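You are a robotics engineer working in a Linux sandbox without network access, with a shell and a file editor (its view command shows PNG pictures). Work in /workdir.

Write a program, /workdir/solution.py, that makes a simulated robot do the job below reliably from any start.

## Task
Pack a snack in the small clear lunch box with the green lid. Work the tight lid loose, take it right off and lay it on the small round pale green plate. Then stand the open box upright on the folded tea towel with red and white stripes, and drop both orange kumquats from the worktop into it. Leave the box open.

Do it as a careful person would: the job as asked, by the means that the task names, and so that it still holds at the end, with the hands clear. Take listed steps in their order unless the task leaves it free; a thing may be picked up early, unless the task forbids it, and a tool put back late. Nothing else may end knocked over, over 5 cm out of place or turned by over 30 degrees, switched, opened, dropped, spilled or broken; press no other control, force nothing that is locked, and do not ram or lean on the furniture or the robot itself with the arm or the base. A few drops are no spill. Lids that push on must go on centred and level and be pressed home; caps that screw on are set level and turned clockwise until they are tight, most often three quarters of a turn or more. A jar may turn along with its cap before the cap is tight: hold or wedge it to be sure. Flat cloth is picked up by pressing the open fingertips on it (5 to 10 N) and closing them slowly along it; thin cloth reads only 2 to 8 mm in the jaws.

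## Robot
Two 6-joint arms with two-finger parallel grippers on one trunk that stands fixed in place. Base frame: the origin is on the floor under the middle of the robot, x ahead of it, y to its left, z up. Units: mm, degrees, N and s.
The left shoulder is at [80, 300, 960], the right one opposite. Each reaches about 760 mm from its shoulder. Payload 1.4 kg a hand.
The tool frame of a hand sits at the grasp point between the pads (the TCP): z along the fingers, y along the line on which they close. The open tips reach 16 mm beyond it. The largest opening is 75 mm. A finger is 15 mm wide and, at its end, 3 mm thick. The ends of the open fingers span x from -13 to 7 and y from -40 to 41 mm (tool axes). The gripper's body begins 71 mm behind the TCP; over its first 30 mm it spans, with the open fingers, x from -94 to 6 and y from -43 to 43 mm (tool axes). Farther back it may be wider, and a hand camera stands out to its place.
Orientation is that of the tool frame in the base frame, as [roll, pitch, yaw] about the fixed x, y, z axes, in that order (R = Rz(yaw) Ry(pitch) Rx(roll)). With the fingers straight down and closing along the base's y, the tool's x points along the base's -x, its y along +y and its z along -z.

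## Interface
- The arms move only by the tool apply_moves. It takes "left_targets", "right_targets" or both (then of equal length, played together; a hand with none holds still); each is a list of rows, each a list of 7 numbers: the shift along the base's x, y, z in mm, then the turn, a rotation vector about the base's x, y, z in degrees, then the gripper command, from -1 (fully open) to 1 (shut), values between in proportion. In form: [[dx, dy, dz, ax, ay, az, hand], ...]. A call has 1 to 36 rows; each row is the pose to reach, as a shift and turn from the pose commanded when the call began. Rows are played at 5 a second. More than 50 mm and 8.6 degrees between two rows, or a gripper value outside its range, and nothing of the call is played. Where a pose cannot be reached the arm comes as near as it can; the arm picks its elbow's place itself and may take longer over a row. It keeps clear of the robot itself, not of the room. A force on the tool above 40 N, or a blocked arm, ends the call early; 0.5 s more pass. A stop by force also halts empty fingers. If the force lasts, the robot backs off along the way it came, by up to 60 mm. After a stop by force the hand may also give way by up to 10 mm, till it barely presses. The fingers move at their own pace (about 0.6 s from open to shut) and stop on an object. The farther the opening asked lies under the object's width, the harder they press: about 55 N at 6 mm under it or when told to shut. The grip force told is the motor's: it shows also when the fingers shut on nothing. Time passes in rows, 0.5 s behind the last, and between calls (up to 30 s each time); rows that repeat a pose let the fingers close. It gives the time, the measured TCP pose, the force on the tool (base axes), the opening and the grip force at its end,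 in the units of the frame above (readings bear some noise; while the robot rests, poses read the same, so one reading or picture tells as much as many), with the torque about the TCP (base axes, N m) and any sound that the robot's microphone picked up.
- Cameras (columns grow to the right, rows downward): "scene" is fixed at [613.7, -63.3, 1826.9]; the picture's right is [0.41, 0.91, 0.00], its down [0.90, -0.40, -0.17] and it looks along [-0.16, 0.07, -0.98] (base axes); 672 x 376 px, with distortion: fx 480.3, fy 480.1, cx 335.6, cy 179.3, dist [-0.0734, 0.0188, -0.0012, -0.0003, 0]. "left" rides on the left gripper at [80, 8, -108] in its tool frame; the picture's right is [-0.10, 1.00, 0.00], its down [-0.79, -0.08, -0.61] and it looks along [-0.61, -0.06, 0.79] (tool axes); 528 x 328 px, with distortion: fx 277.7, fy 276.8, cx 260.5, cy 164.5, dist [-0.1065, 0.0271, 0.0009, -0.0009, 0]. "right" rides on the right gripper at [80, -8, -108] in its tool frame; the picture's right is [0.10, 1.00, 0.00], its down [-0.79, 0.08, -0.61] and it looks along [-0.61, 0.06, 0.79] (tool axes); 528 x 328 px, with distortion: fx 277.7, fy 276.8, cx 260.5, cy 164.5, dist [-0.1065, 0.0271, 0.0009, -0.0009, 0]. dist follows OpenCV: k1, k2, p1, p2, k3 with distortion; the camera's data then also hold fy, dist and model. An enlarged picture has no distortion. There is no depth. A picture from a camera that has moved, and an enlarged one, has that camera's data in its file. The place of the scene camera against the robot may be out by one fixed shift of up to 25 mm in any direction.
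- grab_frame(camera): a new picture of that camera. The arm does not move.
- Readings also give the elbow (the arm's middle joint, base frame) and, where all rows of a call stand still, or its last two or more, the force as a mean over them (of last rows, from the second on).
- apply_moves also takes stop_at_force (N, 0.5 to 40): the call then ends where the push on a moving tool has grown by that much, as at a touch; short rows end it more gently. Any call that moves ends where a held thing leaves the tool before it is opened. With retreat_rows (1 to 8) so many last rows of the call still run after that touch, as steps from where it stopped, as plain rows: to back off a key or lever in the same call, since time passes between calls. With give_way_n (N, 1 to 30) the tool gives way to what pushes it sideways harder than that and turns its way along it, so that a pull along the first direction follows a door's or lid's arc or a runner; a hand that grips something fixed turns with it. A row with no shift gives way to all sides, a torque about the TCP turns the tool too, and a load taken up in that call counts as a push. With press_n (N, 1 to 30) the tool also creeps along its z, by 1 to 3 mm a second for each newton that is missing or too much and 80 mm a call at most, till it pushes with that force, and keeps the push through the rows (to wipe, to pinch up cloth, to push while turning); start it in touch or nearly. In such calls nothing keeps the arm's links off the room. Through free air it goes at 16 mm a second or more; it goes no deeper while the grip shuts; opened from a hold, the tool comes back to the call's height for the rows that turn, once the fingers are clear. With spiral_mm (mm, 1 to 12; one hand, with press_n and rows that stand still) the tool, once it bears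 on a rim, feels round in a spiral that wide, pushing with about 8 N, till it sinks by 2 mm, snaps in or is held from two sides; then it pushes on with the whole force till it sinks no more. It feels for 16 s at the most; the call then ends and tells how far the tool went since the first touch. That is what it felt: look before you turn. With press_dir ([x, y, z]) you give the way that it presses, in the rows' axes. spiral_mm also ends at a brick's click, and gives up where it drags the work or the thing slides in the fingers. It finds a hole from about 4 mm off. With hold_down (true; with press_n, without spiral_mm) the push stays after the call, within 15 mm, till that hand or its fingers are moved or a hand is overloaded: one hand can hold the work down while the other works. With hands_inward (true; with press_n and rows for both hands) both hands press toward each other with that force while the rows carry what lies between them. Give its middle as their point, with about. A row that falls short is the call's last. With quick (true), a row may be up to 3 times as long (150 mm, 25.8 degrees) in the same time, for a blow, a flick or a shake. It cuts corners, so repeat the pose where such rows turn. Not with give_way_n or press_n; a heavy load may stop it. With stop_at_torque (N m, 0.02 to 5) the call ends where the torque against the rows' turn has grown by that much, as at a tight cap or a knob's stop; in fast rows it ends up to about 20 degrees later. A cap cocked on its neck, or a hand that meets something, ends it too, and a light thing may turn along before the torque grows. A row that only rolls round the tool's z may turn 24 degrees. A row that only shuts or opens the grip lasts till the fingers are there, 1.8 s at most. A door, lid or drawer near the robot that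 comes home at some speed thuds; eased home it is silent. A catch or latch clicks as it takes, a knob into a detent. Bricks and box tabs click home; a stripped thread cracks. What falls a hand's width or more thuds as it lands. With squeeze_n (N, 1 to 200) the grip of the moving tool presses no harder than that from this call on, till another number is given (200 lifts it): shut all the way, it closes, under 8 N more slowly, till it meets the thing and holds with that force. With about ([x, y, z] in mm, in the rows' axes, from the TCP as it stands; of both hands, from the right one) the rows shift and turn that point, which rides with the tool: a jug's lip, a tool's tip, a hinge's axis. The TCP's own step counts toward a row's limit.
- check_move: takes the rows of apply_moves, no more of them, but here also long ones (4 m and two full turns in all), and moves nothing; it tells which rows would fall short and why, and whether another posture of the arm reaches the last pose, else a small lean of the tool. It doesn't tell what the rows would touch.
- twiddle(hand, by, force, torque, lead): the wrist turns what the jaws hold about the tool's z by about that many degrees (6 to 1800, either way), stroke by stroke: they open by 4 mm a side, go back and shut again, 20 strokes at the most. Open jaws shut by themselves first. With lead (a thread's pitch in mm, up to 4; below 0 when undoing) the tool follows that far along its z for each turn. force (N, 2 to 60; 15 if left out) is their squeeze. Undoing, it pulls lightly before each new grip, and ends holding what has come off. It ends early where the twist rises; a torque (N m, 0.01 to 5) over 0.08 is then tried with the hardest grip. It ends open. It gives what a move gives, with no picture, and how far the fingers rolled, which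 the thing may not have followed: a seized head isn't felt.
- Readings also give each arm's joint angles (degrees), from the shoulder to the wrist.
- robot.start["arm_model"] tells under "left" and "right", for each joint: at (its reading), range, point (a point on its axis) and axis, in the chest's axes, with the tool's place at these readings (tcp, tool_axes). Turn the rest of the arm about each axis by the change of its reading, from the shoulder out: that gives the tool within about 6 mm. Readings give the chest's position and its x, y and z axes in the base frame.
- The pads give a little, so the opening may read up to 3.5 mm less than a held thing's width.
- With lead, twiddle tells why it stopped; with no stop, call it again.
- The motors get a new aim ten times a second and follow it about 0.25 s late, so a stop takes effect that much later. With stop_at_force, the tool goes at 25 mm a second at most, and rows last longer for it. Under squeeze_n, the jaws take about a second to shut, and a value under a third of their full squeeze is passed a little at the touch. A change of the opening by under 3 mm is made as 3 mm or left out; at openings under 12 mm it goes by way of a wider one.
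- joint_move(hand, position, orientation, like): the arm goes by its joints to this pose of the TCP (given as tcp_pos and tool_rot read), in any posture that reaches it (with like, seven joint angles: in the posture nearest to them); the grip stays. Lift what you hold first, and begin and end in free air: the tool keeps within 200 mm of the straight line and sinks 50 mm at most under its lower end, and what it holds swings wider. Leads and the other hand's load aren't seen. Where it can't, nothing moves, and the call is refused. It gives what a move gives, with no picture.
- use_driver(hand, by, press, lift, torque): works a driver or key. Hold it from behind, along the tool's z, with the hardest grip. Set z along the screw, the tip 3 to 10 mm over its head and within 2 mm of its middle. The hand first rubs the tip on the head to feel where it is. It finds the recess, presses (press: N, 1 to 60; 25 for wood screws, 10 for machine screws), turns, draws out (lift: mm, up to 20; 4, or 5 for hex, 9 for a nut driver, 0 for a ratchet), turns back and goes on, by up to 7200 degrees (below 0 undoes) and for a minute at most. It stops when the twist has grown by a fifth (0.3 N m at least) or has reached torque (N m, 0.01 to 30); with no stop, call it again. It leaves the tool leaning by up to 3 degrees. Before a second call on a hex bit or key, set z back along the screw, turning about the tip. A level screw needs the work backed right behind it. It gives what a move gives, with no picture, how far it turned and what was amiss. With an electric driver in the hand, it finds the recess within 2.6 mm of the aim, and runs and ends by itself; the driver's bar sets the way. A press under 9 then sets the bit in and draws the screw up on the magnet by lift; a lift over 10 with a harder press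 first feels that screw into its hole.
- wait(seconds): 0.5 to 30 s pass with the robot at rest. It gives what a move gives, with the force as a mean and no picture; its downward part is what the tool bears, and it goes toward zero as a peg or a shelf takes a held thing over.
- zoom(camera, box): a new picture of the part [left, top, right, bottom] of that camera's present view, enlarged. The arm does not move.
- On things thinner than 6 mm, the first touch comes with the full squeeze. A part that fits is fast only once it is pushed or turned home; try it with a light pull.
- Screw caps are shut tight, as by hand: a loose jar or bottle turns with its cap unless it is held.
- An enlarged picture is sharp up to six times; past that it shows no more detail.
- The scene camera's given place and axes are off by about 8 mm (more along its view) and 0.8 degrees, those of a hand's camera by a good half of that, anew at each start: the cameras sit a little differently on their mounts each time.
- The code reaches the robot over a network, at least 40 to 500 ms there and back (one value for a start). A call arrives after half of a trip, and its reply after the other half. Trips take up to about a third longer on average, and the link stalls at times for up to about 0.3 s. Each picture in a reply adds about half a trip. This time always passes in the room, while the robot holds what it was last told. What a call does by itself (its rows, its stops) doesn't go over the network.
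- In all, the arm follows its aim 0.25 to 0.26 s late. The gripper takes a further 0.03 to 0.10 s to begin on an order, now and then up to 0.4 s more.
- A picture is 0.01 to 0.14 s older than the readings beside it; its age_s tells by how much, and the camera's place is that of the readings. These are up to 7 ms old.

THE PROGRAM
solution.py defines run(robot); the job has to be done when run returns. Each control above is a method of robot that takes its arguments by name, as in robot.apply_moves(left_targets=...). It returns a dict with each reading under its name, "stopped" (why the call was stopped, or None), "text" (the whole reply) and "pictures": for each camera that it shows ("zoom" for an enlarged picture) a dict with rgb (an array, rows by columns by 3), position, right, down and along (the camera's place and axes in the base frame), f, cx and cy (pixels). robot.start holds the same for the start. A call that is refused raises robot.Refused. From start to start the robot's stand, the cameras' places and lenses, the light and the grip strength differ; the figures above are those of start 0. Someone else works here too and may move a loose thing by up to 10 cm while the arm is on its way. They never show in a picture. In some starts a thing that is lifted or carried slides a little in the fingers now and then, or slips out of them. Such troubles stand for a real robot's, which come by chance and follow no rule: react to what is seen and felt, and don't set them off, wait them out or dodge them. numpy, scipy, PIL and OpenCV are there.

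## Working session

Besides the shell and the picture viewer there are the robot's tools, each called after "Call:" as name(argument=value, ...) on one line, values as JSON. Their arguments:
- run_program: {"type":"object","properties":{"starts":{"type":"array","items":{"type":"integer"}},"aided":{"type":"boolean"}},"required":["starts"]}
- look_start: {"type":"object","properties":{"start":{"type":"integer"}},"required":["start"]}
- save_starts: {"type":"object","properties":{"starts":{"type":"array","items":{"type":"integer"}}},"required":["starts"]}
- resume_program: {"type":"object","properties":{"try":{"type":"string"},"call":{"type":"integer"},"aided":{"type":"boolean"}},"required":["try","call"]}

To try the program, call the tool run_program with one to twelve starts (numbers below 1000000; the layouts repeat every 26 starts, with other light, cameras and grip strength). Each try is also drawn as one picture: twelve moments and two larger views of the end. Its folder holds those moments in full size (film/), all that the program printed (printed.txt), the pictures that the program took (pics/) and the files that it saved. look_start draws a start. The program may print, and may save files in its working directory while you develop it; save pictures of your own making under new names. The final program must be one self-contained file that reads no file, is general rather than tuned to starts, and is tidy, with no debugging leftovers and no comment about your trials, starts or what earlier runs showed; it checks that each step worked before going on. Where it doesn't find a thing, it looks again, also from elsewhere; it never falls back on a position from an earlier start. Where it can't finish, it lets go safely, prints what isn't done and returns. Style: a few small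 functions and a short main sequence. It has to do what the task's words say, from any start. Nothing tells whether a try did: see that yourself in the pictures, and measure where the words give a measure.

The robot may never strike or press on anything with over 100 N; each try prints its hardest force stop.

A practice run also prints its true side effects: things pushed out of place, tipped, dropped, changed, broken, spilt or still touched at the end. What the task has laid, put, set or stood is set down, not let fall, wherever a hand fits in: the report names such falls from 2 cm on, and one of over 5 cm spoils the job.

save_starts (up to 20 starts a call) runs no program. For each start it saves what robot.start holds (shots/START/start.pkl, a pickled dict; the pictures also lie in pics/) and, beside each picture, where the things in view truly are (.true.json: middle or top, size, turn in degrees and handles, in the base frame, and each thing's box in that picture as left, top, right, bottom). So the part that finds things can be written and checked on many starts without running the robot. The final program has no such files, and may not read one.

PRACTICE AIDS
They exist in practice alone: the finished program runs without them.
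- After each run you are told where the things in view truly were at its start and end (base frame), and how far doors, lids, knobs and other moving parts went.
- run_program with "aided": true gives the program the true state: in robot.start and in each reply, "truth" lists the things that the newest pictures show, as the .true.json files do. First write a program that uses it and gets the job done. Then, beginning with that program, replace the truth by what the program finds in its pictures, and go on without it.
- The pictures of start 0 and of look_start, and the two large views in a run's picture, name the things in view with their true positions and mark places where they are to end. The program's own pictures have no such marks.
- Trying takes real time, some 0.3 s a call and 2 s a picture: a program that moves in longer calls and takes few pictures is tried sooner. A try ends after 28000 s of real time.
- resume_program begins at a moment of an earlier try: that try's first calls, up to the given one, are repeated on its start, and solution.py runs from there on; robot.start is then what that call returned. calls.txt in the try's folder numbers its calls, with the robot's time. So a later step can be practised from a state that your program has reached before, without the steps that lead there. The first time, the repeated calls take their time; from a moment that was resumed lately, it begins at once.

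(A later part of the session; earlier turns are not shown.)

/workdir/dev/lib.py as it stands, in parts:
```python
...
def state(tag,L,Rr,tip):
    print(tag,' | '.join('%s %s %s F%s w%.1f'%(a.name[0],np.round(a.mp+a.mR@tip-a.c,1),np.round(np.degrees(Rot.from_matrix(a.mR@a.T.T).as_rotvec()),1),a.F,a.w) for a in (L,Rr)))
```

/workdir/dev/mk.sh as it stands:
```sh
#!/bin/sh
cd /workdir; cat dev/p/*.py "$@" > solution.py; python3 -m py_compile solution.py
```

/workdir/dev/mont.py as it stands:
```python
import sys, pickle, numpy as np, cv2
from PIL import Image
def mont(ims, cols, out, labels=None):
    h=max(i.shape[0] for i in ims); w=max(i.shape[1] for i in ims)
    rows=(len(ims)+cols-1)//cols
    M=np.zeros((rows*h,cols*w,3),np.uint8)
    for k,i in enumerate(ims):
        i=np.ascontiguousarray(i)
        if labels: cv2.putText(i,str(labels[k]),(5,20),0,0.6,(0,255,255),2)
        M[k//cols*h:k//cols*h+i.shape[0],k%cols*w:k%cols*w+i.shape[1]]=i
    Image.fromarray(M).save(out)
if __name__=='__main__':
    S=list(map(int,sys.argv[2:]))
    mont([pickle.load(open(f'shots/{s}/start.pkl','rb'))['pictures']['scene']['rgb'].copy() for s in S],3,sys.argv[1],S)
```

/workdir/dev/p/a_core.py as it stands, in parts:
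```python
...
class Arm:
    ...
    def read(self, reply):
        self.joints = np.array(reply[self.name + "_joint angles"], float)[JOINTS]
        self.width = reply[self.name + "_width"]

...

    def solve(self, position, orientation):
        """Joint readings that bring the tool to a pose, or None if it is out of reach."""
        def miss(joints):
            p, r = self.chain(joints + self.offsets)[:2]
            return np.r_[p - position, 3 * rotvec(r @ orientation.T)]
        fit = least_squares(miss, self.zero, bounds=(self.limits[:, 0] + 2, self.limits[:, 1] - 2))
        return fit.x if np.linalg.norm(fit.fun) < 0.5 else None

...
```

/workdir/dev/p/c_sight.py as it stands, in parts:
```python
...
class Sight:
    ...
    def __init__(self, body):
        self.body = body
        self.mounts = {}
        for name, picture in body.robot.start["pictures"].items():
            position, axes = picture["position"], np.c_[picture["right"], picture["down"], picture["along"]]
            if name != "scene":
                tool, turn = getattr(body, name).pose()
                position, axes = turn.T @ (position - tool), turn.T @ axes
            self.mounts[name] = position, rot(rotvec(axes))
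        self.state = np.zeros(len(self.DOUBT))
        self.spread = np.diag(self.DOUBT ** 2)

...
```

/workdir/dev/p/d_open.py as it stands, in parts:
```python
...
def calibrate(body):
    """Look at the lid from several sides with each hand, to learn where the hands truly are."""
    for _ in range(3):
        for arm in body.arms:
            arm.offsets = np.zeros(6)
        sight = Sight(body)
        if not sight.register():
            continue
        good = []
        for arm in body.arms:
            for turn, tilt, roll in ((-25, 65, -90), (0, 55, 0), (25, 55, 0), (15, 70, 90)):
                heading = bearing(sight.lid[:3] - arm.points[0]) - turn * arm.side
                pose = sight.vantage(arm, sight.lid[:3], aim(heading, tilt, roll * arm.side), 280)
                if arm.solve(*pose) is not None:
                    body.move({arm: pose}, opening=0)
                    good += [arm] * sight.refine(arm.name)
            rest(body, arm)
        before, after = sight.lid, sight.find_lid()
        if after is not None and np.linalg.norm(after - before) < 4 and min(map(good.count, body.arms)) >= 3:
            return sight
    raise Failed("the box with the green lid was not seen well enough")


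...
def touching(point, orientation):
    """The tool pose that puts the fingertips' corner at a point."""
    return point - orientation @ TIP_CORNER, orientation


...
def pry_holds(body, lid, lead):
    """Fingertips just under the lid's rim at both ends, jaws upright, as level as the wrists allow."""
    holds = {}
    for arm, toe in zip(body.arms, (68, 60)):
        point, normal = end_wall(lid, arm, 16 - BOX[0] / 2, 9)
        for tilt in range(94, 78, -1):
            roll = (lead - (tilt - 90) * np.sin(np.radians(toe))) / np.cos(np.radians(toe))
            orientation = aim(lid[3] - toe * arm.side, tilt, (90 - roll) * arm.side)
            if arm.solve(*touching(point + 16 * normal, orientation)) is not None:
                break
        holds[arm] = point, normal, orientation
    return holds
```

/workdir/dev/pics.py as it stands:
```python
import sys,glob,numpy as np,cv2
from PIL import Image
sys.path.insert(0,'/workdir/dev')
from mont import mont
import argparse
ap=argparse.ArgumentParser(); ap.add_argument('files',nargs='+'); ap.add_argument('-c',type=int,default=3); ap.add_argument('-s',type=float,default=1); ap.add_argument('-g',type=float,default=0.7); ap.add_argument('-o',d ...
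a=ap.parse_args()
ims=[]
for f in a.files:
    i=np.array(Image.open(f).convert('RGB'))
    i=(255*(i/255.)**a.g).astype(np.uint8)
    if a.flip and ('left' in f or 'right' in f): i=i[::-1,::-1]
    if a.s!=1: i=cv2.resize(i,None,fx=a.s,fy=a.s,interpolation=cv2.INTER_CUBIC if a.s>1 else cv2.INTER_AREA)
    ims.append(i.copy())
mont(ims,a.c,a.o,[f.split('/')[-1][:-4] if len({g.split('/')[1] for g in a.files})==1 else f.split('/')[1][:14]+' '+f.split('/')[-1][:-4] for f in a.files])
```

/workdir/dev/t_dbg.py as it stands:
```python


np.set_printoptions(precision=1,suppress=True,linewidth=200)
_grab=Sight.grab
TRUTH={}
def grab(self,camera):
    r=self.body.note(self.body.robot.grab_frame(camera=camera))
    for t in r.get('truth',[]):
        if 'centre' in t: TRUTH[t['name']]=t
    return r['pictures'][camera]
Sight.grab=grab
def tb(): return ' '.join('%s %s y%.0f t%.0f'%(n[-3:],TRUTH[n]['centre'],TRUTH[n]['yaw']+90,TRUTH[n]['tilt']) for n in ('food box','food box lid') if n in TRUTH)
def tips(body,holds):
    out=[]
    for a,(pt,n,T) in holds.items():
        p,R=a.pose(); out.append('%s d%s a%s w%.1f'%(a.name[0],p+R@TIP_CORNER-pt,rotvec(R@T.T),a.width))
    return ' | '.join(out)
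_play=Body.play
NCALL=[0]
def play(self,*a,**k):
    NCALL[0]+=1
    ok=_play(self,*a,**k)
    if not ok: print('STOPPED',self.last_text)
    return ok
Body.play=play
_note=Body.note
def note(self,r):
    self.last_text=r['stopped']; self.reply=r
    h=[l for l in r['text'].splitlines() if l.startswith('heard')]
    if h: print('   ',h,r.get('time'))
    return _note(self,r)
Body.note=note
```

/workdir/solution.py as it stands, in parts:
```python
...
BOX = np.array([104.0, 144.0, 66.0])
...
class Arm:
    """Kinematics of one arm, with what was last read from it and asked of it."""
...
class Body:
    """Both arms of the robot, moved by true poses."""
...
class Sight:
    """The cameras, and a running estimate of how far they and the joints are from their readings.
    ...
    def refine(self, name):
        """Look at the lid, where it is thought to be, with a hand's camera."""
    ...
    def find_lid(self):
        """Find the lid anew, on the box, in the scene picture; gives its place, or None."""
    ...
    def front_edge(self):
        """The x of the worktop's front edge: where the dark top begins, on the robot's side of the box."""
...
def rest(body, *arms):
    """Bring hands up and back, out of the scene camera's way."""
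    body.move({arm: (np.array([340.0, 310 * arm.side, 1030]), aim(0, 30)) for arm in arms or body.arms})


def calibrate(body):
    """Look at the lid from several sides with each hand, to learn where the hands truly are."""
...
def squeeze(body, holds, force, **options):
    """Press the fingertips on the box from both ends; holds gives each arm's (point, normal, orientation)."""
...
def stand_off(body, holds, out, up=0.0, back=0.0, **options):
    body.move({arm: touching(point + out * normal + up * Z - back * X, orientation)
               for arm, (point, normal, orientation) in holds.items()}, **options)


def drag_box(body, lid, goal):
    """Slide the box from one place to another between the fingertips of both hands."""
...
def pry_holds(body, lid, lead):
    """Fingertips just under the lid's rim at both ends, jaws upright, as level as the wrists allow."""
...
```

Call:
run_program(starts=[0,1,2], aided=true)

```text
start 0: the program crashed; ended at 125 s after 52 calls; force stops 0; side effects: none; picture: runs/015_start0/film.png
truly, at the start (base frame, mm): food box middle [620.0, -130.0, 903.0], turned -90.0 degrees; folded tea towel middle [660.0, 70.0, 878.0], turned -90.0 degrees; kumquat middle [530.0, -30.0, 883.0], turned -90.0 degrees; kumquat middle [529.0, 50.0, 883.0], turned -90.0 degrees; small plate middle [600.0, -330.0, 880.0], turned -90.0 degrees; food box lid middle [620.0, -130.0, 938.0], turned -90.0 degrees; peninsula top drawer middle [737.0, 118.0, 708.0], slid to 0.0 (shut 0.0, open 450.0); tumbler middle [845.0, 300.0, 925.0], turned -90.0 degrees
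truly, at the end (base frame, mm): food box middle [620.0, -130.0, 903.0], turned -90.0 degrees; folded tea towel middle [660.0, 70.0, 878.0], turned -90.0 degrees; kumquat middle [530.0, -30.0, 883.0], turned -90.0 degrees; kumquat middle [529.0, 50.0, 883.0], turned -90.0 degrees; small plate middle [600.0, -330.0, 880.0], turned -90.0 degrees; food box lid middle [620.0, -130.0, 938.0], turned -90.0 degrees
truly, parts that move: peninsula top drawer slides from 0 (shut) to 450 (open) mm: 0 at the start, 0 to 0 on the way, 0 at the end
Traceback (most recent call last):
  File "solution.py", line 533, in run
    body=Body(robot); rest(body); sight=calibrate(body)
                                        ~~~~~~~~~^^^^^^
  File "solution.py", line 446, in calibrate
    raise Failed("the box with the green lid was not seen well enough")
<run_path>.Failed: the box with the green lid was not seen well enough

start 1: the program crashed; ended at 110 s after 55 calls; force stops 0; side effects: none; picture: runs/015_start1/film.png
truly, at the start (base frame, mm): food box middle [620.0, -30.0, 903.0], turned -90.0 degrees; folded tea towel middle [660.0, 170.0, 878.0], turned -90.0 degrees; kumquat middle [530.0, 70.0, 883.0], turned -90.0 degrees; kumquat middle [529.0, 150.0, 883.0], turned -90.0 degrees; small plate middle [600.0, -230.0, 880.0], turned -90.0 degrees; food box lid middle [620.0, -30.0, 938.0], turned -90.0 degrees; peninsula top drawer middle [737.0, 218.0, 708.0], slid to 0.0 (shut 0.0, open 450.0); rice bowl middle [822.0, -250.0, 897.0], turned -90.0 degrees; peninsula cupboard door middle [539.0, -366.0, 479.0], turned to 0.0 degrees (shut 0.0, open 88.0); tumbler middle [835.0, 280.0, 925.0], turned -90.0 degrees
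truly, at the end (base frame, mm): food box middle [620.0, -30.0, 903.0], turned -90.0 degrees; folded tea towel middle [660.0, 170.0, 878.0], turned -90.0 degrees; kumquat middle [530.0, 70.0, 883.0], turned -90.0 degrees; kumquat middle [529.0, 150.0, 883.0], turned -90.0 degrees; small plate middle [600.0, -230.0, 880.0], turned -90.0 degrees; food box lid middle [620.0, -30.0, 938.0], turned -90.0 degrees
truly, parts that move: peninsula top drawer slides from 0 (shut) to 450 (open) mm: 0 at the start, 0 to 0 on the way, 0 at the end; peninsula cupboard door turns from 0 (shut) to 88 (open) degrees: 0 at the start, 0 to 0 on the way, 0 at the end
Traceback (most recent call last):
  File "solution.py", line 533, in run
    body=Body(robot); rest(body); sight=calibrate(body)
                                        ~~~~~~~~~^^^^^^
  File "solution.py", line 446, in calibrate
    raise Failed("the box with the green lid was not seen well enough")
<run_path>.Failed: the box with the green lid was not seen well enough

start 2: the program crashed; ended at 106 s after 49 calls; force stops 0; side effects: none; picture: runs/015_start2/film.png
truly, at the start (base frame, mm): food box middle [620.0, -80.0, 903.0], turned -90.0 degrees; folded tea towel middle [660.0, 120.0, 878.0], turned -90.0 degrees; kumquat middle [530.0, 20.0, 883.0], turned -90.0 degrees; kumquat middle [529.0, 100.0, 883.0], turned -90.0 degrees; small plate middle [600.0, -280.0, 880.0], turned -90.0 degrees; food box lid middle [620.0, -80.0, 938.0], turned -90.0 degrees; peninsula top drawer middle [737.0, 168.0, 708.0], slid to 0.0 (shut 0.0, open 450.0); rice bowl middle [822.0, -300.0, 897.0], turned -90.0 degrees; tumbler middle [835.0, 230.0, 925.0], turned -90.0 degrees; peninsula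 cupboard door middle [539.0, -416.0, 479.0], turned to 0.0 degrees (shut 0.0, open 88.0); tumbler middle [845.0, 350.0, 925.0], turned -90.0 degrees
truly, at the end (base frame, mm): food box middle [620.0, -80.0, 903.0], turned -90.0 degrees; folded tea towel middle [660.0, 120.0, 878.0], turned -90.0 degrees; kumquat middle [530.0, 20.0, 883.0], turned -90.0 degrees; kumquat middle [529.0, 100.0, 883.0], turned -90.0 degrees; small plate middle [600.0, -280.0, 880.0], turned -90.0 degrees; food box lid middle [620.0, -80.0, 938.0], turned -90.0 degrees
truly, parts that move: peninsula top drawer slides from 0 (shut) to 450 (open) mm: 0 at the start, 0 to 0 on the way, 0 at the end; peninsula cupboard door turns from 0 (shut) to 88 (open) degrees: 0 at the start, 0 to 0 on the way, 0 at the end
Traceback (most recent call last):
  File "solution.py", line 533, in run
    body=Body(robot); rest(body); sight=calibrate(body)
                                        ~~~~~~~~~^^^^^^
  File "solution.py", line 446, in calibrate
    raise Failed("the box with the green lid was not seen well enough")
<run_path>.Failed: the box with the green lid was not seen well enough
```

```bash
cd /workdir; ls runs/015_start0/pics/*.png | head -16; python3 dev/pics.py -c 3 -g 0.7 -s 0.7 $(ls runs/015_start0/pics/*.png | sed -n 4,15p)
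```

```text
runs/015_start0/pics/000_left.png
runs/015_start0/pics/000_right.png
runs/015_start0/pics/000_scene.png
runs/015_start0/pics/002_scene.png
runs/015_start0/pics/004_left.png
runs/015_start0/pics/008_left.png
runs/015_start0/pics/012_right.png
runs/015_start0/pics/015_right.png
runs/015_start0/pics/017_right.png
runs/015_start0/pics/020_right.png
runs/015_start0/pics/023_scene.png
runs/015_start0/pics/024_scene.png
runs/015_start0/pics/026_left.png
runs/015_start0/pics/030_left.png
runs/015_start0/pics/034_right.png
runs/015_start0/pics/037_right.png
```

View /workdir/dev/v.png

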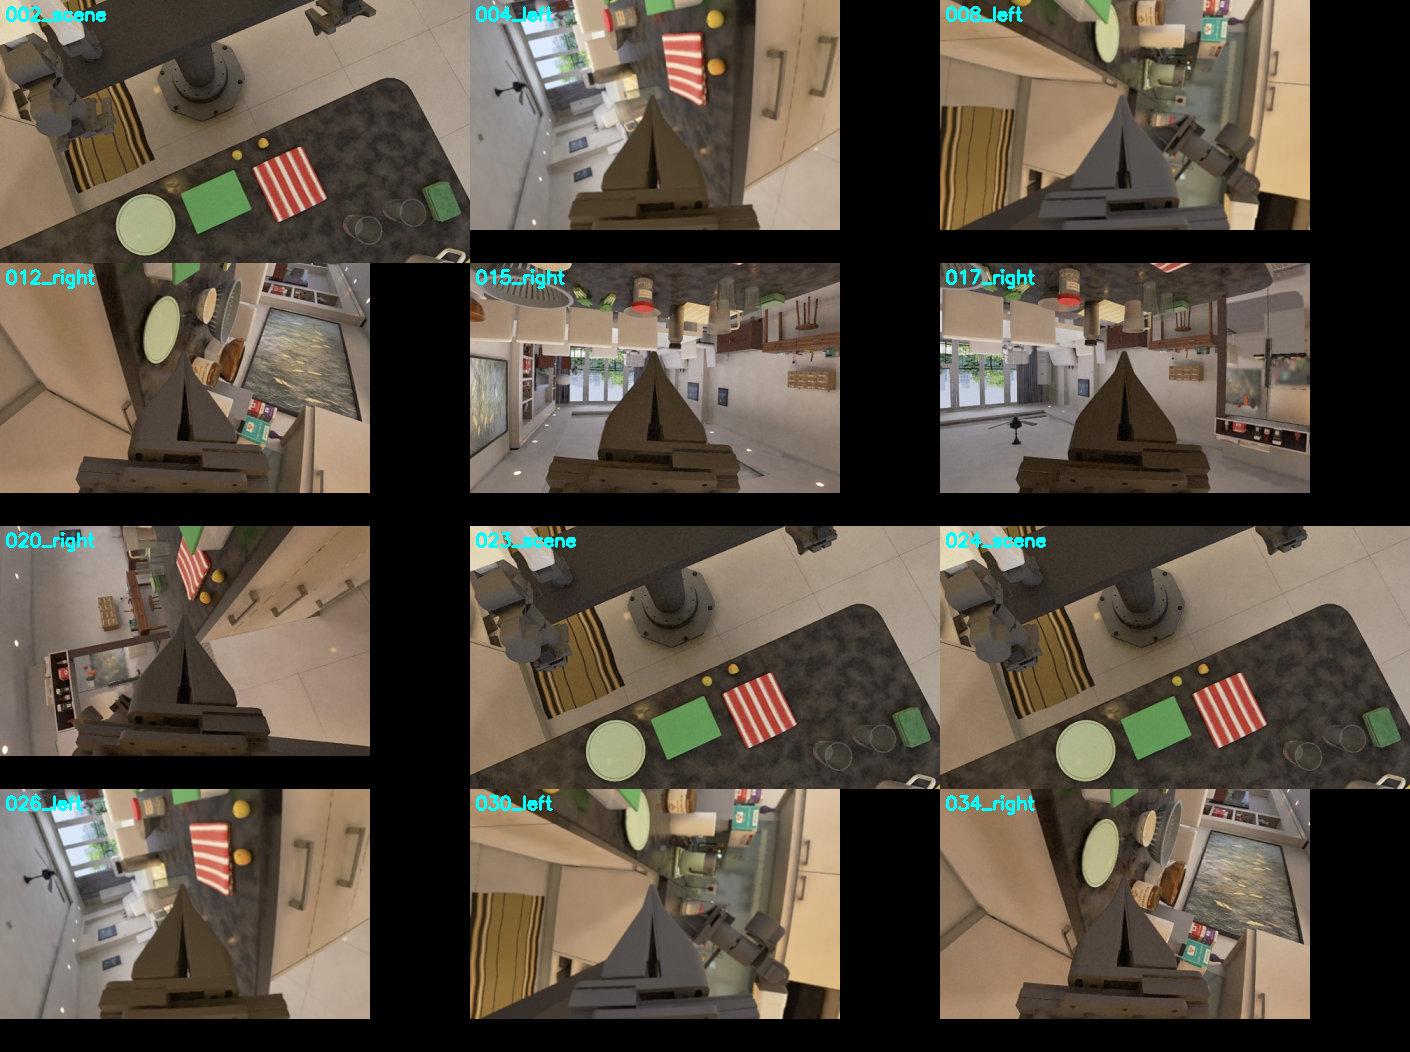

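```bash
cd /workdir && sed -i 's/tool, turn = getattr(body, name).pose()/tool, turn = getattr(body, name).tool/' dev/p/c_sight.py && dev/mk.sh dev/t_dbg.py dev/t1.py
```

```text
(no output)
```

Call:
run_program(starts=[0], aided=true)

```text
start 0: the program ran to its end; ended at 122 s after 69 calls; force stops 0; side effects: none; picture: runs/016_start0/film.png
truly, at the start (base frame, mm): food box middle [620.0, -130.0, 903.0], turned -90.0 degrees; folded tea towel middle [660.0, 70.0, 878.0], turned -90.0 degrees; kumquat middle [530.0, -30.0, 883.0], turned -90.0 degrees; kumquat middle [529.0, 50.0, 883.0], turned -90.0 degrees; small plate middle [600.0, -330.0, 880.0], turned -90.0 degrees; food box lid middle [620.0, -130.0, 938.0], turned -90.0 degrees; peninsula top drawer middle [737.0, 118.0, 708.0], slid to 0.0 (shut 0.0, open 450.0); tumbler middle [845.0, 300.0, 925.0], turned -90.0 degrees
truly, at the end (base frame, mm): food box middle [568.0, -126.0, 903.0], turned -89.0 degrees; folded tea towel middle [660.0, 70.0, 878.0], turned -90.0 degrees; kumquat middle [530.0, -30.0, 883.0], turned -90.0 degrees; kumquat middle [529.0, 50.0, 883.0], turned -90.0 degrees; food box lid middle [568.0, -126.0, 938.0], turned -89.0 degrees; small plate middle [600.0, -330.0, 880.0], turned -90.0 degrees; tumbler middle [835.0, 180.0, 925.0], turned -90.0 degrees; tumbler middle [845.0, 300.0, 925.0], turned -90.0 degrees
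truly, parts that move: peninsula top drawer slides from 0 (shut) to 450 (open) mm: 0 at the start, 0 to 0 on the way, 0 at the end; peninsula middle drawer slides from 0 (shut) to 450 (open) mm: 0 at the start, 0 to 0 on the way, 0 at the end
11, -0.15, -0.52], [0.18, 0.57, 0.38, 0.58, 0.17, 0.36]]
edge 497.16311063899457
goal [ 559.2 -134.5  939.7    0. ] lid [ 567.2 -132.7  939.7   -0.3] box [570.0, -129.0, 903.0] y0 t0 lid [570.0, -129.0, 938.0] y0 t0
left tilt 94.0 lead 4.0
right tilt 90.0 lead 4.0
left True 0.11 [ 567.  -132.   940.    -0.8] [ 0.5 -0.5  0.8 -1.  -0.6  1. ]
right True 0.16 [ 566.7 -131.8  938.9   -0.9] [-1.1 -0.3  0.2  2.1 -0.2  3.3]
calls 4 l d[ 0.7 15.2  1.8] a[ 0.1 -0.3  0.2] w0.0 | r d[  0.1 -14.5   0.4] a[-0.1  0.1 -0.2] w0.0
left False 0.61 [ 566.7 -131.8  938.9   -0.9] [ 0.6 -0.4  0.8 -1.1 -0.6  0.9]
right False 0.4 [ 566.7 -131.8  938.9   -0.9] [-1.1 -0.3  0.2  2.1 -0.2  3.3]
box [570.0, -129.0, 903.0] y0 t0 lid [570.0, -129.0, 938.0] y0 t0 l d[ 0.7 15.2  1.8] a[ 0.1 -0.3  0.2] w0.0 | r d[  0.1 -14.5   0.4] a[-0.1  0.1 -0.2] w0.0
calls 2 l d[-0.5 12.4 -1. ] a[-0.   0.2 -0.2] w0.0 | r d[  0.2 -11.9   0.5] a[-0.  -0.1 -0.1] w0.0
P 5 l d[-4.1 -2.9 -1.1] a[ 0.1 -0.1 -1.1] w0.0 | r d[-3.7  4.7 -1. ] a[ 0.1 -0.1  1.3] w0.0 [-1.7, 5.0, 2.7] [1.9, -5.2, -1.8]
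  open l d[-2.3 -2.3  1.3] a[-0.2 -0.6 -0.6] w19.9 | r d[-2.3  3.4  1.8] a[-0.1 -0.5  0.7] w20.4
   box [575.0, -128.0, 905.0] y-3 t2 lid [577.0, -128.0, 940.0] y-3 t2
P 8 l d[-3.2 -3.6 -2. ] a[ 0.2  0.1 -0.9] w0.0 | r d[-3.4  5.5 -2.5] a[-0.   0.3  1.1] w0.0 [0.3, 7.6, -1.9] [-1.9, -7.1, 2.4]
  open l d[-2.5 -3.4 -1.2] a[ 0.2  0.2 -0.7] w20.4 | r d[-3.   4.4 -2.3] a[-0.5 -0.6  0.9] w20.2
   box [576.0, -128.0, 903.0] y-3 t0 lid [576.0, -128.0, 938.0] y-3 t0
P 11 l d[-4.2 -4.9 -1.4] a[ 0.2  0.4 -1.3] w0.0 | r d[-3.8  5.7 -3.9] a[0.2 0.6 1.2] w0.0 [1.0, 8.8, -3.3] [0.7, -9.3, -1.7]
  open l d[-4.  -4.6  1.6] a[-0.1 -0.1 -1.2] w20.2 | r d[-3.2  5.4  0.1] a[-0.2 -0.2  1.1] w20.6
   box [575.0, -128.0, 904.0] y-2 t1 lid [576.0, -128.0, 940.0] y-2 t1
P 14 l d[-4.9 -6.2  1.5] a[ 0.  -0.  -1.2] w0.0 | r d[-3.9  6.7 -1.2] a[-0.1  0.1  1.4] w0.0 [0.3, 12.5, -2.1] [0.0, -12.6, 0.2]
  open l d[-4.  -5.8 -1.5] a[ 0.4  0.6 -1.2] w19.9 | r d[-5.2  6.8 -3.7] a[0.2 0.3 1.7] w20.2
   box [575.0, -129.0, 903.0] y-3 t0 lid [575.0, -129.0, 938.0] y-3 t0
P 17 l d[-4.8 -6.6  1.1] a[-0.   0.3 -1.4] w0.0 | r d[-6.5  9.2 -3.7] a[0.3 0.5 2.3] w0.0 [0.5, 15.1, -0.8] [0.3, -15.5, -3.2]
  open l d[-3.3 -5.2  5.2] a[-0.4 -0.7 -1. ] w20.4 | r d[-5.8  9.  -2.9] a[0.2 0.3 2.2] w20.2
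   box [575.0, -128.0, 906.0] y-4 t2 lid [576.0, -129.0, 941.0] y-4 t2
end [ 564.1 -131.6  938.9    0.3] box [568.0, -126.0, 903.0] y1 t0 lid [568.0, -126.0, 938.0] y1 t0
```

```bash
cd /workdir; head -8 runs/016_start0/printed.txt; ls runs/016_start0/pics/*.png | sed 's/.*\///' | tr '\n' ' '; python3 dev/pics.py -c 3 -g 0.7 -s 0.9 $(ls runs/016_start0/pics/*.png | sed -n '15,20p;27,29p')
```

```text
lid [ 617.2 -134.5  939.7   -0.5] box [620.0, -130.0, 903.0] y0 t0 lid [620.0, -130.0, 938.0] y0 t0 
 [  0.4  -0.6   1.   -1.   -0.6   1.   -1.    0.2  -0.3   2.2  -0.2   3.3   6.8  -0.2  -6.8  -0.4   0.   -0.    1.5  -0.2  -8.    0.1  -0.1   0.1 -13.8  -8.9 -12.6  -0.    0.   -0.7] 
lag [[-0.28, -0.68, -0.35, -0.17, -0.28, -0.48], [0.13, 0.98, 0.28, 0.42, 0.43, 0.24]] [[-0.42, -0.26, -0.78, -0.11, -0.15, -0.52], [0.18, 0.57, 0.38, 0.58, 0.17, 0.36]]
edge 497.16311063899457
goal [ 559.2 -134.5  939.7    0. ] lid [ 567.2 -132.7  939.7   -0.3] box [570.0, -129.0, 903.0] y0 t0 lid [570.0, -129.0, 938.0] y0 t0
left tilt 94.0 lead 4.0
right tilt 90.0 lead 4.0
left True 0.11 [ 567.  -132.   940.    -0.8] [ 0.5 -0.5  0.8 -1.  -0.6  1. ]
000_left.png 000_right.png 000_scene.png 002_scene.png 004_left.png 007_left.png 009_left.png 012_left.png 016_right.png 019_right.png 021_right.png 024_right.png 027_scene.png 028_scene.png 038_scene.png 040_left.png 041_right.png 048_left.png 049_right.png 056_left.png 057_right.png 063_left.png 064_right.png 069_left.png 070_right.png 075_left.png 076_right.png 081_left.png 082_right.png 086_scene.png 
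```

View /workdir/dev/v.png

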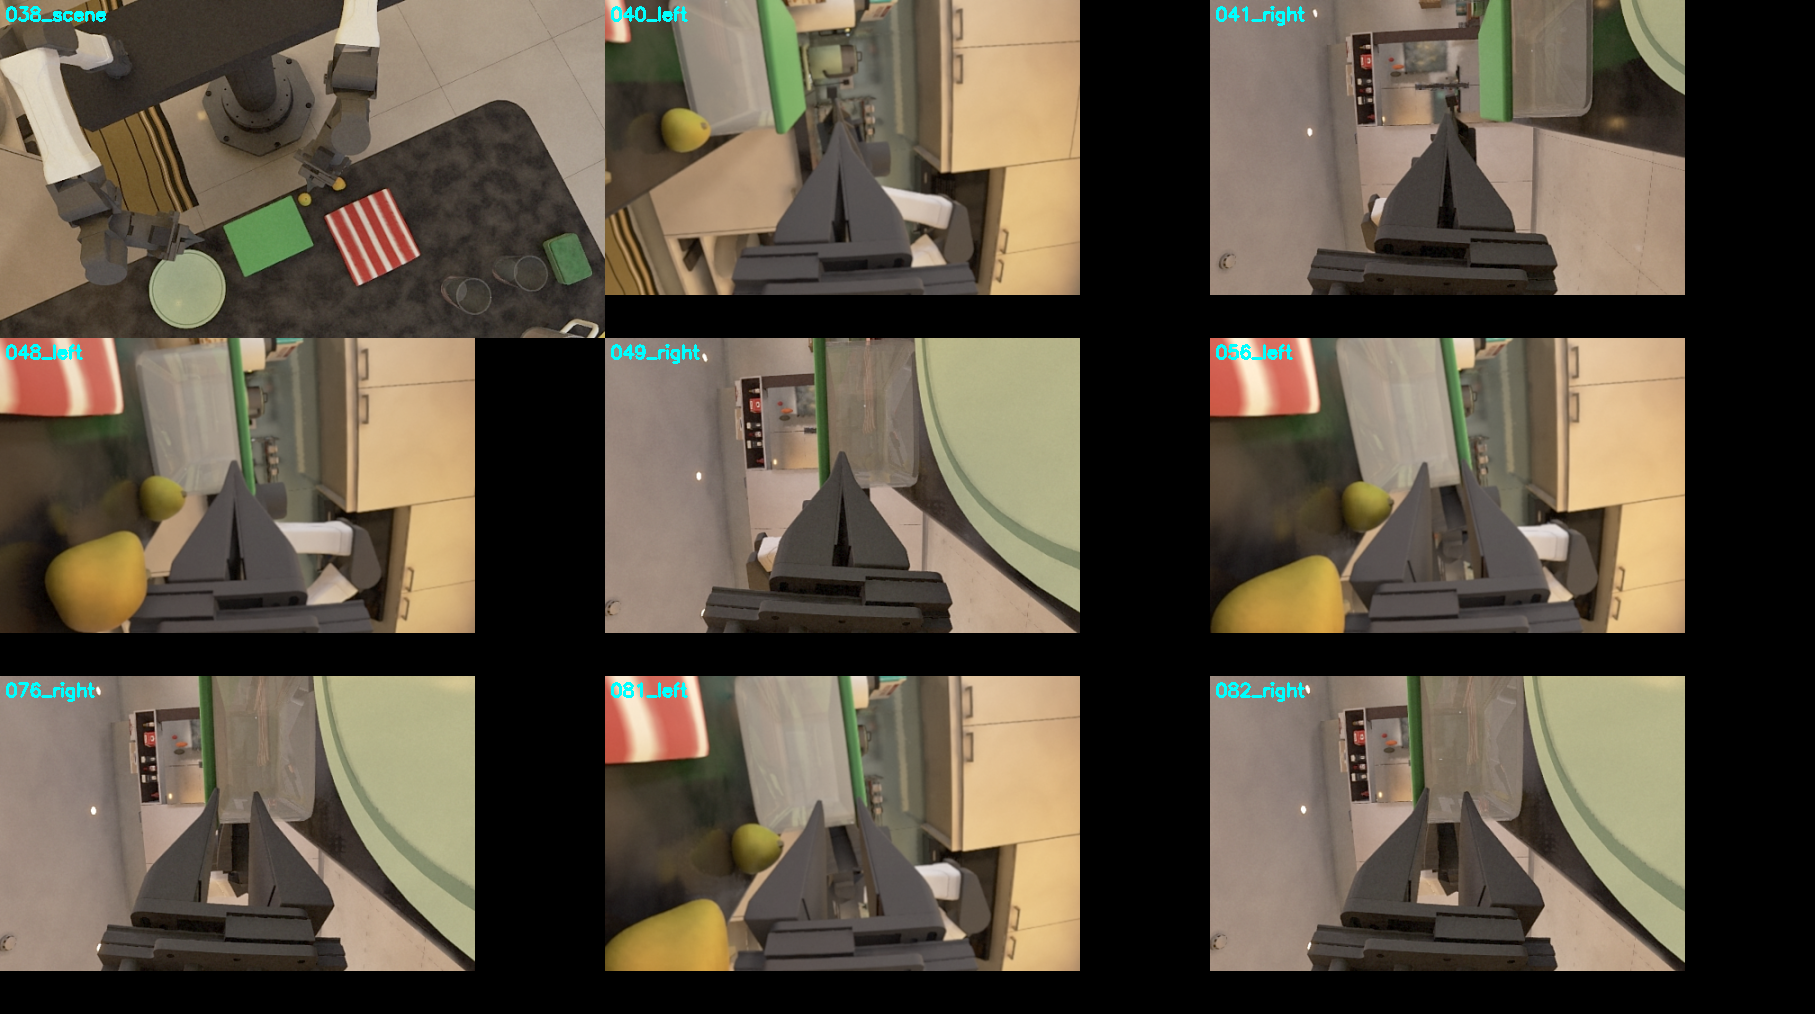

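```bash
cd /workdir && cat >> dev/t_dbg.py <<'E'
import pickle,base64
class Counted:
    def __init__(s,r,n=0): s.r=r; s.n=n; s.start=r.start; s.Refused=r.Refused
    def __getattr__(s,k):
        f=getattr(s.r,k)
        def g(**kw):
            s.n+=1; return f(**kw)
        return g
def ck(name,body,sight,**extra):
    d=dict(arms=[dict(a.__dict__) for a in body.arms],heard=body.heard,sight={k:v for k,v in sight.__dict__.items() if k!='body'},extra=extra,n=body.robot.n)
    pickle.dump(d,open('ck_%s.pkl'%name,'wb')); print('CK',name,'call',body.robot.n)
def restore(robot):
    d=pickle.loads(base64.b64decode(CKDATA))
    body=Body.__new__(Body); body.robot=Counted(robot,d['n']); body.heard=d['heard']; body.arms=[]
    for x in d['arms']:
        a=Arm.__new__(Arm); a.__dict__.update(x); body.arms.append(a)
    body.left,body.right=body.arms
    sight=Sight.__new__(Sight); sight.__dict__.update(d['sight']); sight.body=body
    return body,sight,d['extra']
def zoom_tip(body,cam):
    body.robot.zoom(camera=cam,box=[200,85,330,175])
def forces(body): return 'F %s %s g %s %s'%(body.reply['left_wrist_force'],body.reply['right_wrist_force'],body.reply['left_grasp_force'],body.reply['right_grasp_force'])
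E
cat > dev/rs.sh <<'E'
#!/bin/sh
# rs.sh run ckname tail
cd /workdir; (cat dev/p/*.py dev/t_dbg.py; echo "CKDATA='$(base64 -w0 runs/$1/ck_$2.pkl)'"; cat $3) > solution.py; python3 -m py_compile solution.py; grep "CK $2" runs/$1/printed.txt
E
chmod +x dev/rs.sh
cat > dev/t1.py <<'E'
def run(robot):
    body=Body(Counted(robot)); rest(body); sight=calibrate(body); ck('cal',body,sight)
    print('lid',sight.lid,tb(),'\n',sight.state[:30])
    edge=sight.front_edge(); lid=sight.lid; goal=np.r_[edge+2+BOX[0]/2,lid[1],lid[2],0]
    print('edge',edge)
    drag_box(body,lid,goal)
    lid=sight.find_lid(); print('goal',goal,'lid',lid,tb())
    H=pry_holds(body,lid,4)
    stand_off(body,H,30,55,20)
    for a in body.arms: print(a.name,sight.refine(a.name),np.median(abs(sight.last)).round(2),sight.lid,a.offsets)
    ck('hover',body,sight)
    for lead in (4,):
        H=pry_holds(body,sight.lid,lead)
        stand_off(body,H,14,-4,within=2)
        H={a:(p-4*Z,n,T) for a,(p,n,T) in H.items()}
        squeeze(body,H,3); squeeze(body,H,12); print('P',tips(body,H),forces(body))
        for w in (4,8,12,16,20,24,28):
            body.play({},dict.fromkeys(body.arms,w),least=2); print(w,tips(body,H),forces(body))
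            if w in (12,20,28): zoom_tip(body,'left'); zoom_tip(body,'right')
        sight.grab('scene'); print(tb())
E
dev/mk.sh dev/t_dbg.py dev/t1.py
```

```text
(no output)
```

Call:
run_program(starts=[0], aided=true)

```text
start 0: the program crashed; ended at 66 s after 32 calls; force stops 0; side effects: none; picture: runs/017_start0/film.png
truly, at the start (base frame, mm): food box middle [620.0, -130.0, 903.0], turned -90.0 degrees; folded tea towel middle [660.0, 70.0, 878.0], turned -90.0 degrees; kumquat middle [530.0, -30.0, 883.0], turned -90.0 degrees; kumquat middle [529.0, 50.0, 883.0], turned -90.0 degrees; small plate middle [600.0, -330.0, 880.0], turned -90.0 degrees; food box lid middle [620.0, -130.0, 938.0], turned -90.0 degrees; peninsula top drawer middle [737.0, 118.0, 708.0], slid to 0.0 (shut 0.0, open 450.0); tumbler middle [845.0, 300.0, 925.0], turned -90.0 degrees
truly, at the end (base frame, mm): food box middle [565.0, -130.0, 903.0], turned -90.0 degrees; folded tea towel middle [660.0, 70.0, 878.0], turned -90.0 degrees; kumquat middle [530.0, -30.0, 883.0], turned -90.0 degrees; kumquat middle [529.0, 50.0, 883.0], turned -90.0 degrees; food box lid middle [565.0, -130.0, 938.0], turned -90.0 degrees; small plate middle [600.0, -330.0, 880.0], turned -90.0 degrees; tumbler middle [835.0, 180.0, 925.0], turned -90.0 degrees
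truly, parts that move: peninsula top drawer slides from 0 (shut) to 450 (open) mm: 0 at the start, 0 to 0 on the way, 0 at the end; peninsula middle drawer slides from 0 (shut) to 450 (open) mm: 0 at the start, 0 to 0 on the way, 0 at the end
CK cal call 21
lid [ 617.7 -134.6  939.4   -0.5] box [620.0, -130.0, 903.0] y0 t0 lid [620.0, -130.0, 938.0] y0 t0 
 [  0.3  -0.6   0.9  -0.9  -0.7   0.9  -1.    0.4  -0.4   2.1  -0.2   3.3   6.6  -0.   -6.1  -0.4  -0.1  -0.    1.6  -0.1  -7.9   0.1  -0.1   0.1 -13.2  -9.  -12.9  -0.    0.   -0.7]
edge 497.719069152777
goal [ 551.7 -134.6  939.4    0. ] lid [ 562.3 -133.6  939.4   -0.8] box [565.0, -130.0, 903.0] y0 t0 lid [565.0, -130.0, 938.0] y0 t0
left True 0.14 [ 562.4 -133.   940.2   -1.4] [ 0.5 -0.5  0.7 -0.8 -0.6  0.9]
right True 0.18 [ 562.  -132.9  939.3   -1.4] [-1.  -0.2  0.   2.2 -0.2  3.3]
CK hover call 32
Traceback (most recent call last):
  File "solution.py", line 567, in run
    stand_off(body,H,14,-4,within=2)
    ~~~~~~~~~^^^^^^^^^^^^^^^^^^^^^^^
  File "solution.py", line 471, in stand_off
    body.move({arm: touching(point + out * normal + up * Z - back * X, orientation)
    ~~~~~~~~~^^^^^^^^^^^^^^^^^^^^^^^^^^^^^^^^^^^^^^^^^^^^^^^^^^^^^^^^^^^^^^^^^^^^^^
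  File "solution.py", line 208, in move
    goals = {arm: arm.reach(*pose) for arm, pose in poses.items()}
                  ~~~~~~~~~^^^^^^^
  File "solution.py", line 140, in reach
    raise Failed(f"the {self.name} hand cannot reach {np.round(position)}")
<run_path>.Failed: the right hand cannot reach [ 522. -235.  921.]
```

```bash
cd /workdir && python3 - <<'E'
s=open('dev/p/a_core.py').read()
s=s.replace("def solve(self, position, orientation):","def solve(self, position, orientation, spare=0.5):").replace("self.limits[:, 0] + 2, self.limits[:, 1] - 2","self.limits[:, 0] + spare, self.limits[:, 1] - spare")
open('dev/p/a_core.py','w').write(s)
s=open('dev/p/d_open.py').read()
s=s.replace("if arm.solve(*touching(point + 16 * normal, orientation)) is not None:","if arm.solve(*touching(point, orientation), spare=3) is not None:").replace("if arm.solve(*pose) is not None","if arm.solve(*pose, spare=3) is not None")
open('dev/p/d_open.py','w').write(s)
E
cat > dev/t2.py <<'E'
def run(robot):
    body,sight,_=restore(robot)
    for lead in (4,):
        H=pry_holds(body,sight.lid,lead)
        stand_off(body,H,14,-4,within=2)
        H={a:(p-4*Z,n,T) for a,(p,n,T) in H.items()}
        squeeze(body,H,3); squeeze(body,H,12); print('P',tips(body,H),forces(body))
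        for w in (4,8,12,16,20,24,28):
            body.play({},dict.fromkeys(body.arms,w),least=2); print(w,tips(body,H),forces(body))
            if w in (12,20,28): zoom_tip(body,'left'); zoom_tip(body,'right')
        sight.grab('scene'); print(tb())
E
dev/rs.sh 017_start0 hover dev/t2.py
```

```text
CK hover call 32
```

Call:
resume_program(try="runs/017_start0", call=32, aided=true)

```text
start 0: the program ran to its end; ended at 86 s after 18 calls; force stops 0; side effects: lunch box is still touched; lunch box/cap is still touched; picture: runs/018_start0/film.png
truly, at the start (base frame, mm): food box middle [620.0, -130.0, 903.0], turned -90.0 degrees; folded tea towel middle [660.0, 70.0, 878.0], turned -90.0 degrees; kumquat middle [530.0, -30.0, 883.0], turned -90.0 degrees; kumquat middle [529.0, 50.0, 883.0], turned -90.0 degrees; small plate middle [600.0, -330.0, 880.0], turned -90.0 degrees; food box lid middle [620.0, -130.0, 938.0], turned -90.0 degrees; peninsula top drawer middle [737.0, 118.0, 708.0], slid to 0.0 (shut 0.0, open 450.0); tumbler middle [845.0, 300.0, 925.0], turned -90.0 degrees
truly, at the end (base frame, mm): food box middle [570.0, -129.0, 903.0], turned -93.0 degrees; folded tea towel middle [660.0, 70.0, 878.0], turned -90.0 degrees; kumquat middle [530.0, -30.0, 883.0], turned -90.0 degrees; kumquat middle [529.0, 50.0, 883.0], turned -90.0 degrees; food box lid middle [569.0, -129.0, 945.0], turned -92.0 degrees; small plate middle [600.0, -330.0, 880.0], turned -90.0 degrees; peninsula top drawer middle [737.0, 118.0, 708.0], slid to 0.0 (shut 0.0, open 450.0); tumbler middle [835.0, 180.0, 925.0], turned -90.0 degrees
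truly, parts that move: peninsula top drawer slides from 0 (shut) to 450 (open) mm: 0 at the start, 0 to 0 on the way, 0 at the end; peninsula middle drawer slides from 0 (shut) to 450 (open) mm: 0 at the start, 0 to 0 on the way, 0 at the end
P l d[-5.3 -5.1  0.8] a[-0.   0.1 -1.4] w0.0 | r d[-3.6  6.6  1.8] a[0.1 0.1 1.4] w0.0 F [-1.3, 11.2, -0.5] [-3.4, -10.6, 1.9] g 41.2 42.3
4 l d[-4.  -4.3  3.3] a[-0.3 -0.6 -1.2] w4.3 | r d[-3.7  7.4  3.5] a[ 0.  -0.4  1.5] w3.8 F [-2.0, 12.0, 2.2] [-0.8, -9.4, 1.0] g 0.1 0.0
8 l d[-4.  -4.3  3.3] a[-0.3 -0.6 -1.2] w6.7 | r d[-3.4  6.8  4.1] a[-0.2 -1.2  1.5] w7.4 F [-3.0, 12.9, 2.1] [-0.6, -10.7, 1.4] g 0.1 0.0
12 l d[-3.9 -4.1  5.3] a[-0.5 -1.1 -1.1] w11.3 | r d[-3.5  7.   5.6] a[-0.3 -1.7  1.6] w12.7 F [-3.0, 12.2, 2.4] [-1.6, -10.4, 0.1] g 0.1 0.0
    ['heard: pop'] 78.8
16 l d[-3.6 -3.9  5.7] a[-0.6 -1.2 -1. ] w15.6 | r d[-3.2  6.8  6.9] a[-0.4 -2.1  1.5] w15.6 F [-1.9, 12.0, 2.6] [-0.6, -11.2, 1.1] g 0.0 0.0
20 l d[-3.7 -3.8  6.6] a[-0.7 -1.3 -1. ] w18.5 | r d[-2.9  6.5  8.4] a[-0.4 -2.5  1.4] w19.4 F [-1.3, 12.4, 2.2] [-1.2, -10.8, 0.7] g 0.1 0.1
24 l d[-3.6 -3.9 10.7] a[-1.  -2.1 -1. ] w25.0 | r d[-2.8  6.5 10.7] a[-0.5 -3.1  1.4] w24.7 F [-1.6, 11.6, 2.5] [-0.8, -10.6, 0.4] g 0.0 0.0
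28 l d[-3.4 -4.  11.1] a[-1.1 -2.3 -1. ] w27.6 | r d[-2.4  6.1 11.3] a[-0.4 -3.1  1.5] w27.6 F [-2.4, 12.0, 2.9] [-2.0, -9.8, 2.2] g 0.1 0.1
box [570.0, -129.0, 903.0] y-3 t0 lid [569.0, -129.0, 945.0] y-2 t6
```

```bash
cd /workdir && sed -i 's/end_wall(lid, arm, 16 - BOX\[0\] \/ 2, 9)/end_wall(lid, arm, 24 - BOX[0] \/ 2, 11)/' dev/p/d_open.py && cat > dev/t2.py <<'E'
def run(robot):
    body,sight,_=restore(robot)
    for P in (5,7,9,11,13):
        H=pry_holds(body,sight.lid,4)
        stand_off(body,H,12,within=2,opening=0)
        squeeze(body,H,2); squeeze(body,H,P); print('P',P,tips(body,H),forces(body))
        for w in (8,16,24):
            body.play({},dict.fromkeys(body.arms,w),least=3); print(w,tips(body,H),forces(body))
            if 'pop' in body.heard: break
        sight.grab('scene'); print(tb())
        body.play({},dict.fromkeys(body.arms,0),least=3)
        stand_off(body,H,14,step=12)
        print(sight.find_lid(),tb())
        if 'pop' in body.heard: break
E
dev/rs.sh 017_start0 hover dev/t2.py; python3 dev/pics.py -c 2 -g 0.7 -s 0.7 runs/018_start0/pics/*zoom.png
```

```text
CK hover call 32
```

View /workdir/dev/v.png

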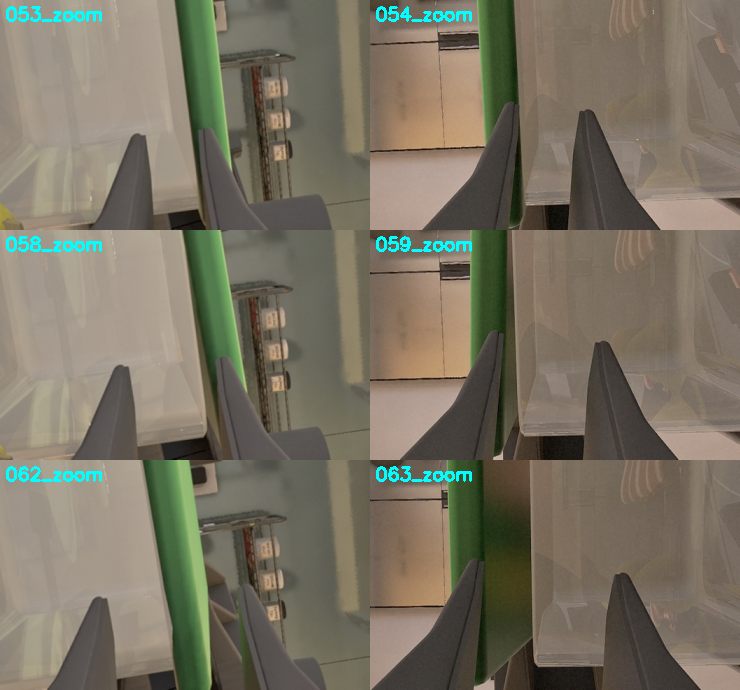

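Call:
resume_program(try="runs/017_start0", call=32, aided=true)

```text
start 0: the program ran to its end; ended at 126 s after 41 calls; force stops 0; side effects: none; picture: runs/019_start0/film.png
truly, at the start (base frame, mm): food box middle [620.0, -130.0, 903.0], turned -90.0 degrees; folded tea towel middle [660.0, 70.0, 878.0], turned -90.0 degrees; kumquat middle [530.0, -30.0, 883.0], turned -90.0 degrees; kumquat middle [529.0, 50.0, 883.0], turned -90.0 degrees; small plate middle [600.0, -330.0, 880.0], turned -90.0 degrees; food box lid middle [620.0, -130.0, 938.0], turned -90.0 degrees; peninsula top drawer middle [737.0, 118.0, 708.0], slid to 0.0 (shut 0.0, open 450.0); tumbler middle [845.0, 300.0, 925.0], turned -90.0 degrees
truly, at the end (base frame, mm): food box middle [569.0, -132.0, 903.0], turned -93.0 degrees; folded tea towel middle [660.0, 70.0, 878.0], turned -90.0 degrees; kumquat middle [530.0, -30.0, 883.0], turned -90.0 degrees; kumquat middle [545.0, 45.0, 882.0], turned -105.0 degrees; food box lid middle [570.0, -132.0, 939.0], turned -93.0 degrees; small plate middle [600.0, -330.0, 880.0], turned -90.0 degrees; tumbler middle [835.0, 180.0, 925.0], turned -90.0 degrees; tumbler middle [845.0, 300.0, 925.0], turned -90.0 degrees
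truly, parts that move: peninsula top drawer slides from 0 (shut) to 450 (open) mm: 0 at the start, 0 to 0 on the way, 0 at the end
1.9
8 l d[-2.7 -3.5  3.2] a[-0.3 -0.7 -1. ] w7.2 | r d[-2.2  2.8  4.2] a[-0.4 -1.   0.8] w7.9 F [-1.8, 5.2, 2.2] [1.5, -5.4, -2.4] g 0.0 0.0
16 l d[-1.6 -3.1  1.5] a[-0.2 -0.5 -0.7] w15.6 | r d[-2.6  2.9  4.1] a[ 0.1 -0.2  0.8] w15.6 F [-1.1, 5.1, 2.4] [0.0, -3.4, 0.0] g 0.1 0.1
24 l d[-0.6 -2.2 -0.5] a[-0.  -0.  -0.5] w23.5 | r d[-3.   2.9  1.9] a[-0.1  0.1  0.8] w24.0 F [-3.0, 5.2, 1.7] [0.9, -4.5, -0.9] g 0.0 0.1
box [570.0, -129.0, 905.0] y-4 t2 lid [571.0, -129.0, 940.0] y-4 t2
[ 566.  -134.7  939.3   -3.4] box [570.0, -129.0, 903.0] y-3 t0 lid [570.0, -129.0, 938.0] y-3 t0
P 7 l d[-3.7 -3.5  2.3] a[-0.4 -0.9 -0.7] w0.0 | r d[-2.9  5.2 -1.4] a[0.1 0.2 1.2] w0.0 F [-2.6, 8.1, 2.3] [-0.1, -5.6, -3.8] g 42.5 41.0
8 l d[-4.  -3.7  2.8] a[-0.4 -1.  -0.8] w7.9 | r d[-2.3  4.1  0.7] a[-0.  -0.1  1.1] w7.9 F [-2.3, 6.5, 2.0] [1.4, -5.3, -1.4] g 0.1 0.0
16 l d[-4.2 -3.9  1.2] a[-0.2 -0.7 -0.9] w15.6 | r d[-1.5  3.4  2.9] a[-0.1 -0.8  0.8] w15.6 F [-1.6, 6.6, 2.2] [0.0, -6.7, -0.3] g 0.2 0.0
24 l d[-3.4 -3.7 -2.5] a[ 0.2 -0.1 -0.7] w23.5 | r d[-1.9  3.6  0. ] a[-0.1 -0.   0.9] w23.3 F [-1.1, 7.1, 1.6] [0.2, -6.3, -0.1] g 0.0 0.1
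box [574.0, -131.0, 904.0] y-4 t0 lid [574.0, -130.0, 939.0] y-4 t0
[ 566.6 -135.1  939.3   -3.3] box [570.0, -130.0, 903.0] y-2 t0 lid [570.0, -130.0, 938.0] y-2 t0
P 9 l d[-6.6 -5.7 -1.9] a[ 0.1 -0.2 -1.6] w0.0 | r d[-2.5  4.3 -0. ] a[-0.2  0.   1.1] w0.0 F [1.2, 8.7, -2.4] [1.1, -8.0, -2.9] g 39.8 37.7
8 l d[-5.8 -5.8  5. ] a[-0.1 -0.7 -1.5] w7.9 | r d[-1.4  3.5  3.9] a[-0.7 -1.   0.8] w8.2 F [-0.4, 8.0, -1.3] [1.5, -8.1, -2.3] g 0.0 0.1
16 l d[-5.2 -5.5  4.3] a[ 0.  -0.6 -1.3] w15.4 | r d[-1.5  3.5  3.7] a[-0.5 -0.7  0.8] w15.1 F [0.3, 8.6, -0.1] [1.0, -9.3, -1.4] g 0.0 0.0
24 l d[-4.2 -4.9  2.6] a[ 0.1 -0.2 -1.2] w23.0 | r d[-1.9  4.   3.7] a[-0.4 -0.6  1. ] w23.8 F [0.5, 8.4, -0.4] [0.2, -7.7, -1.1] g 0.0 0.2
box [574.0, -132.0, 906.0] y-4 t3 lid [576.0, -132.0, 941.0] y-4 t3
[ 564.8 -135.9  939.3   -3.5] box [568.0, -130.0, 903.0] y-3 t0 lid [568.0, -130.0, 938.0] y-3 t0
P 11 l d[-5.9 -5.9  4.4] a[-0.4 -1.3 -1.6] w0.0 | r d[-3.   5.5 -0.3] a[0.1 0.3 1.4] w0.0 F [-0.8, 10.9, 2.8] [-0.6, -9.8, -3.6] g 42.3 42.5
    ['heard: pop'] 120.3
8 l d[-5.1 -5.8  5.5] a[-0.5 -1.6 -1.3] w7.0 | r d[-2.   4.4  2.4] a[0.2 0.3 1.2] w8.9 F [-2.5, 11.0, 1.7] [-1.8, -9.4, 0.8] g 0.0 0.1
box [571.0, -132.0, 903.0] y-3 t0 lid [571.0, -132.0, 939.0] y-3 t0
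[ 566.  -137.3  939.3   -4. ] box [569.0, -132.0, 903.0] y-3 t0 lid [570.0, -132.0, 939.0] y-3 t0
```

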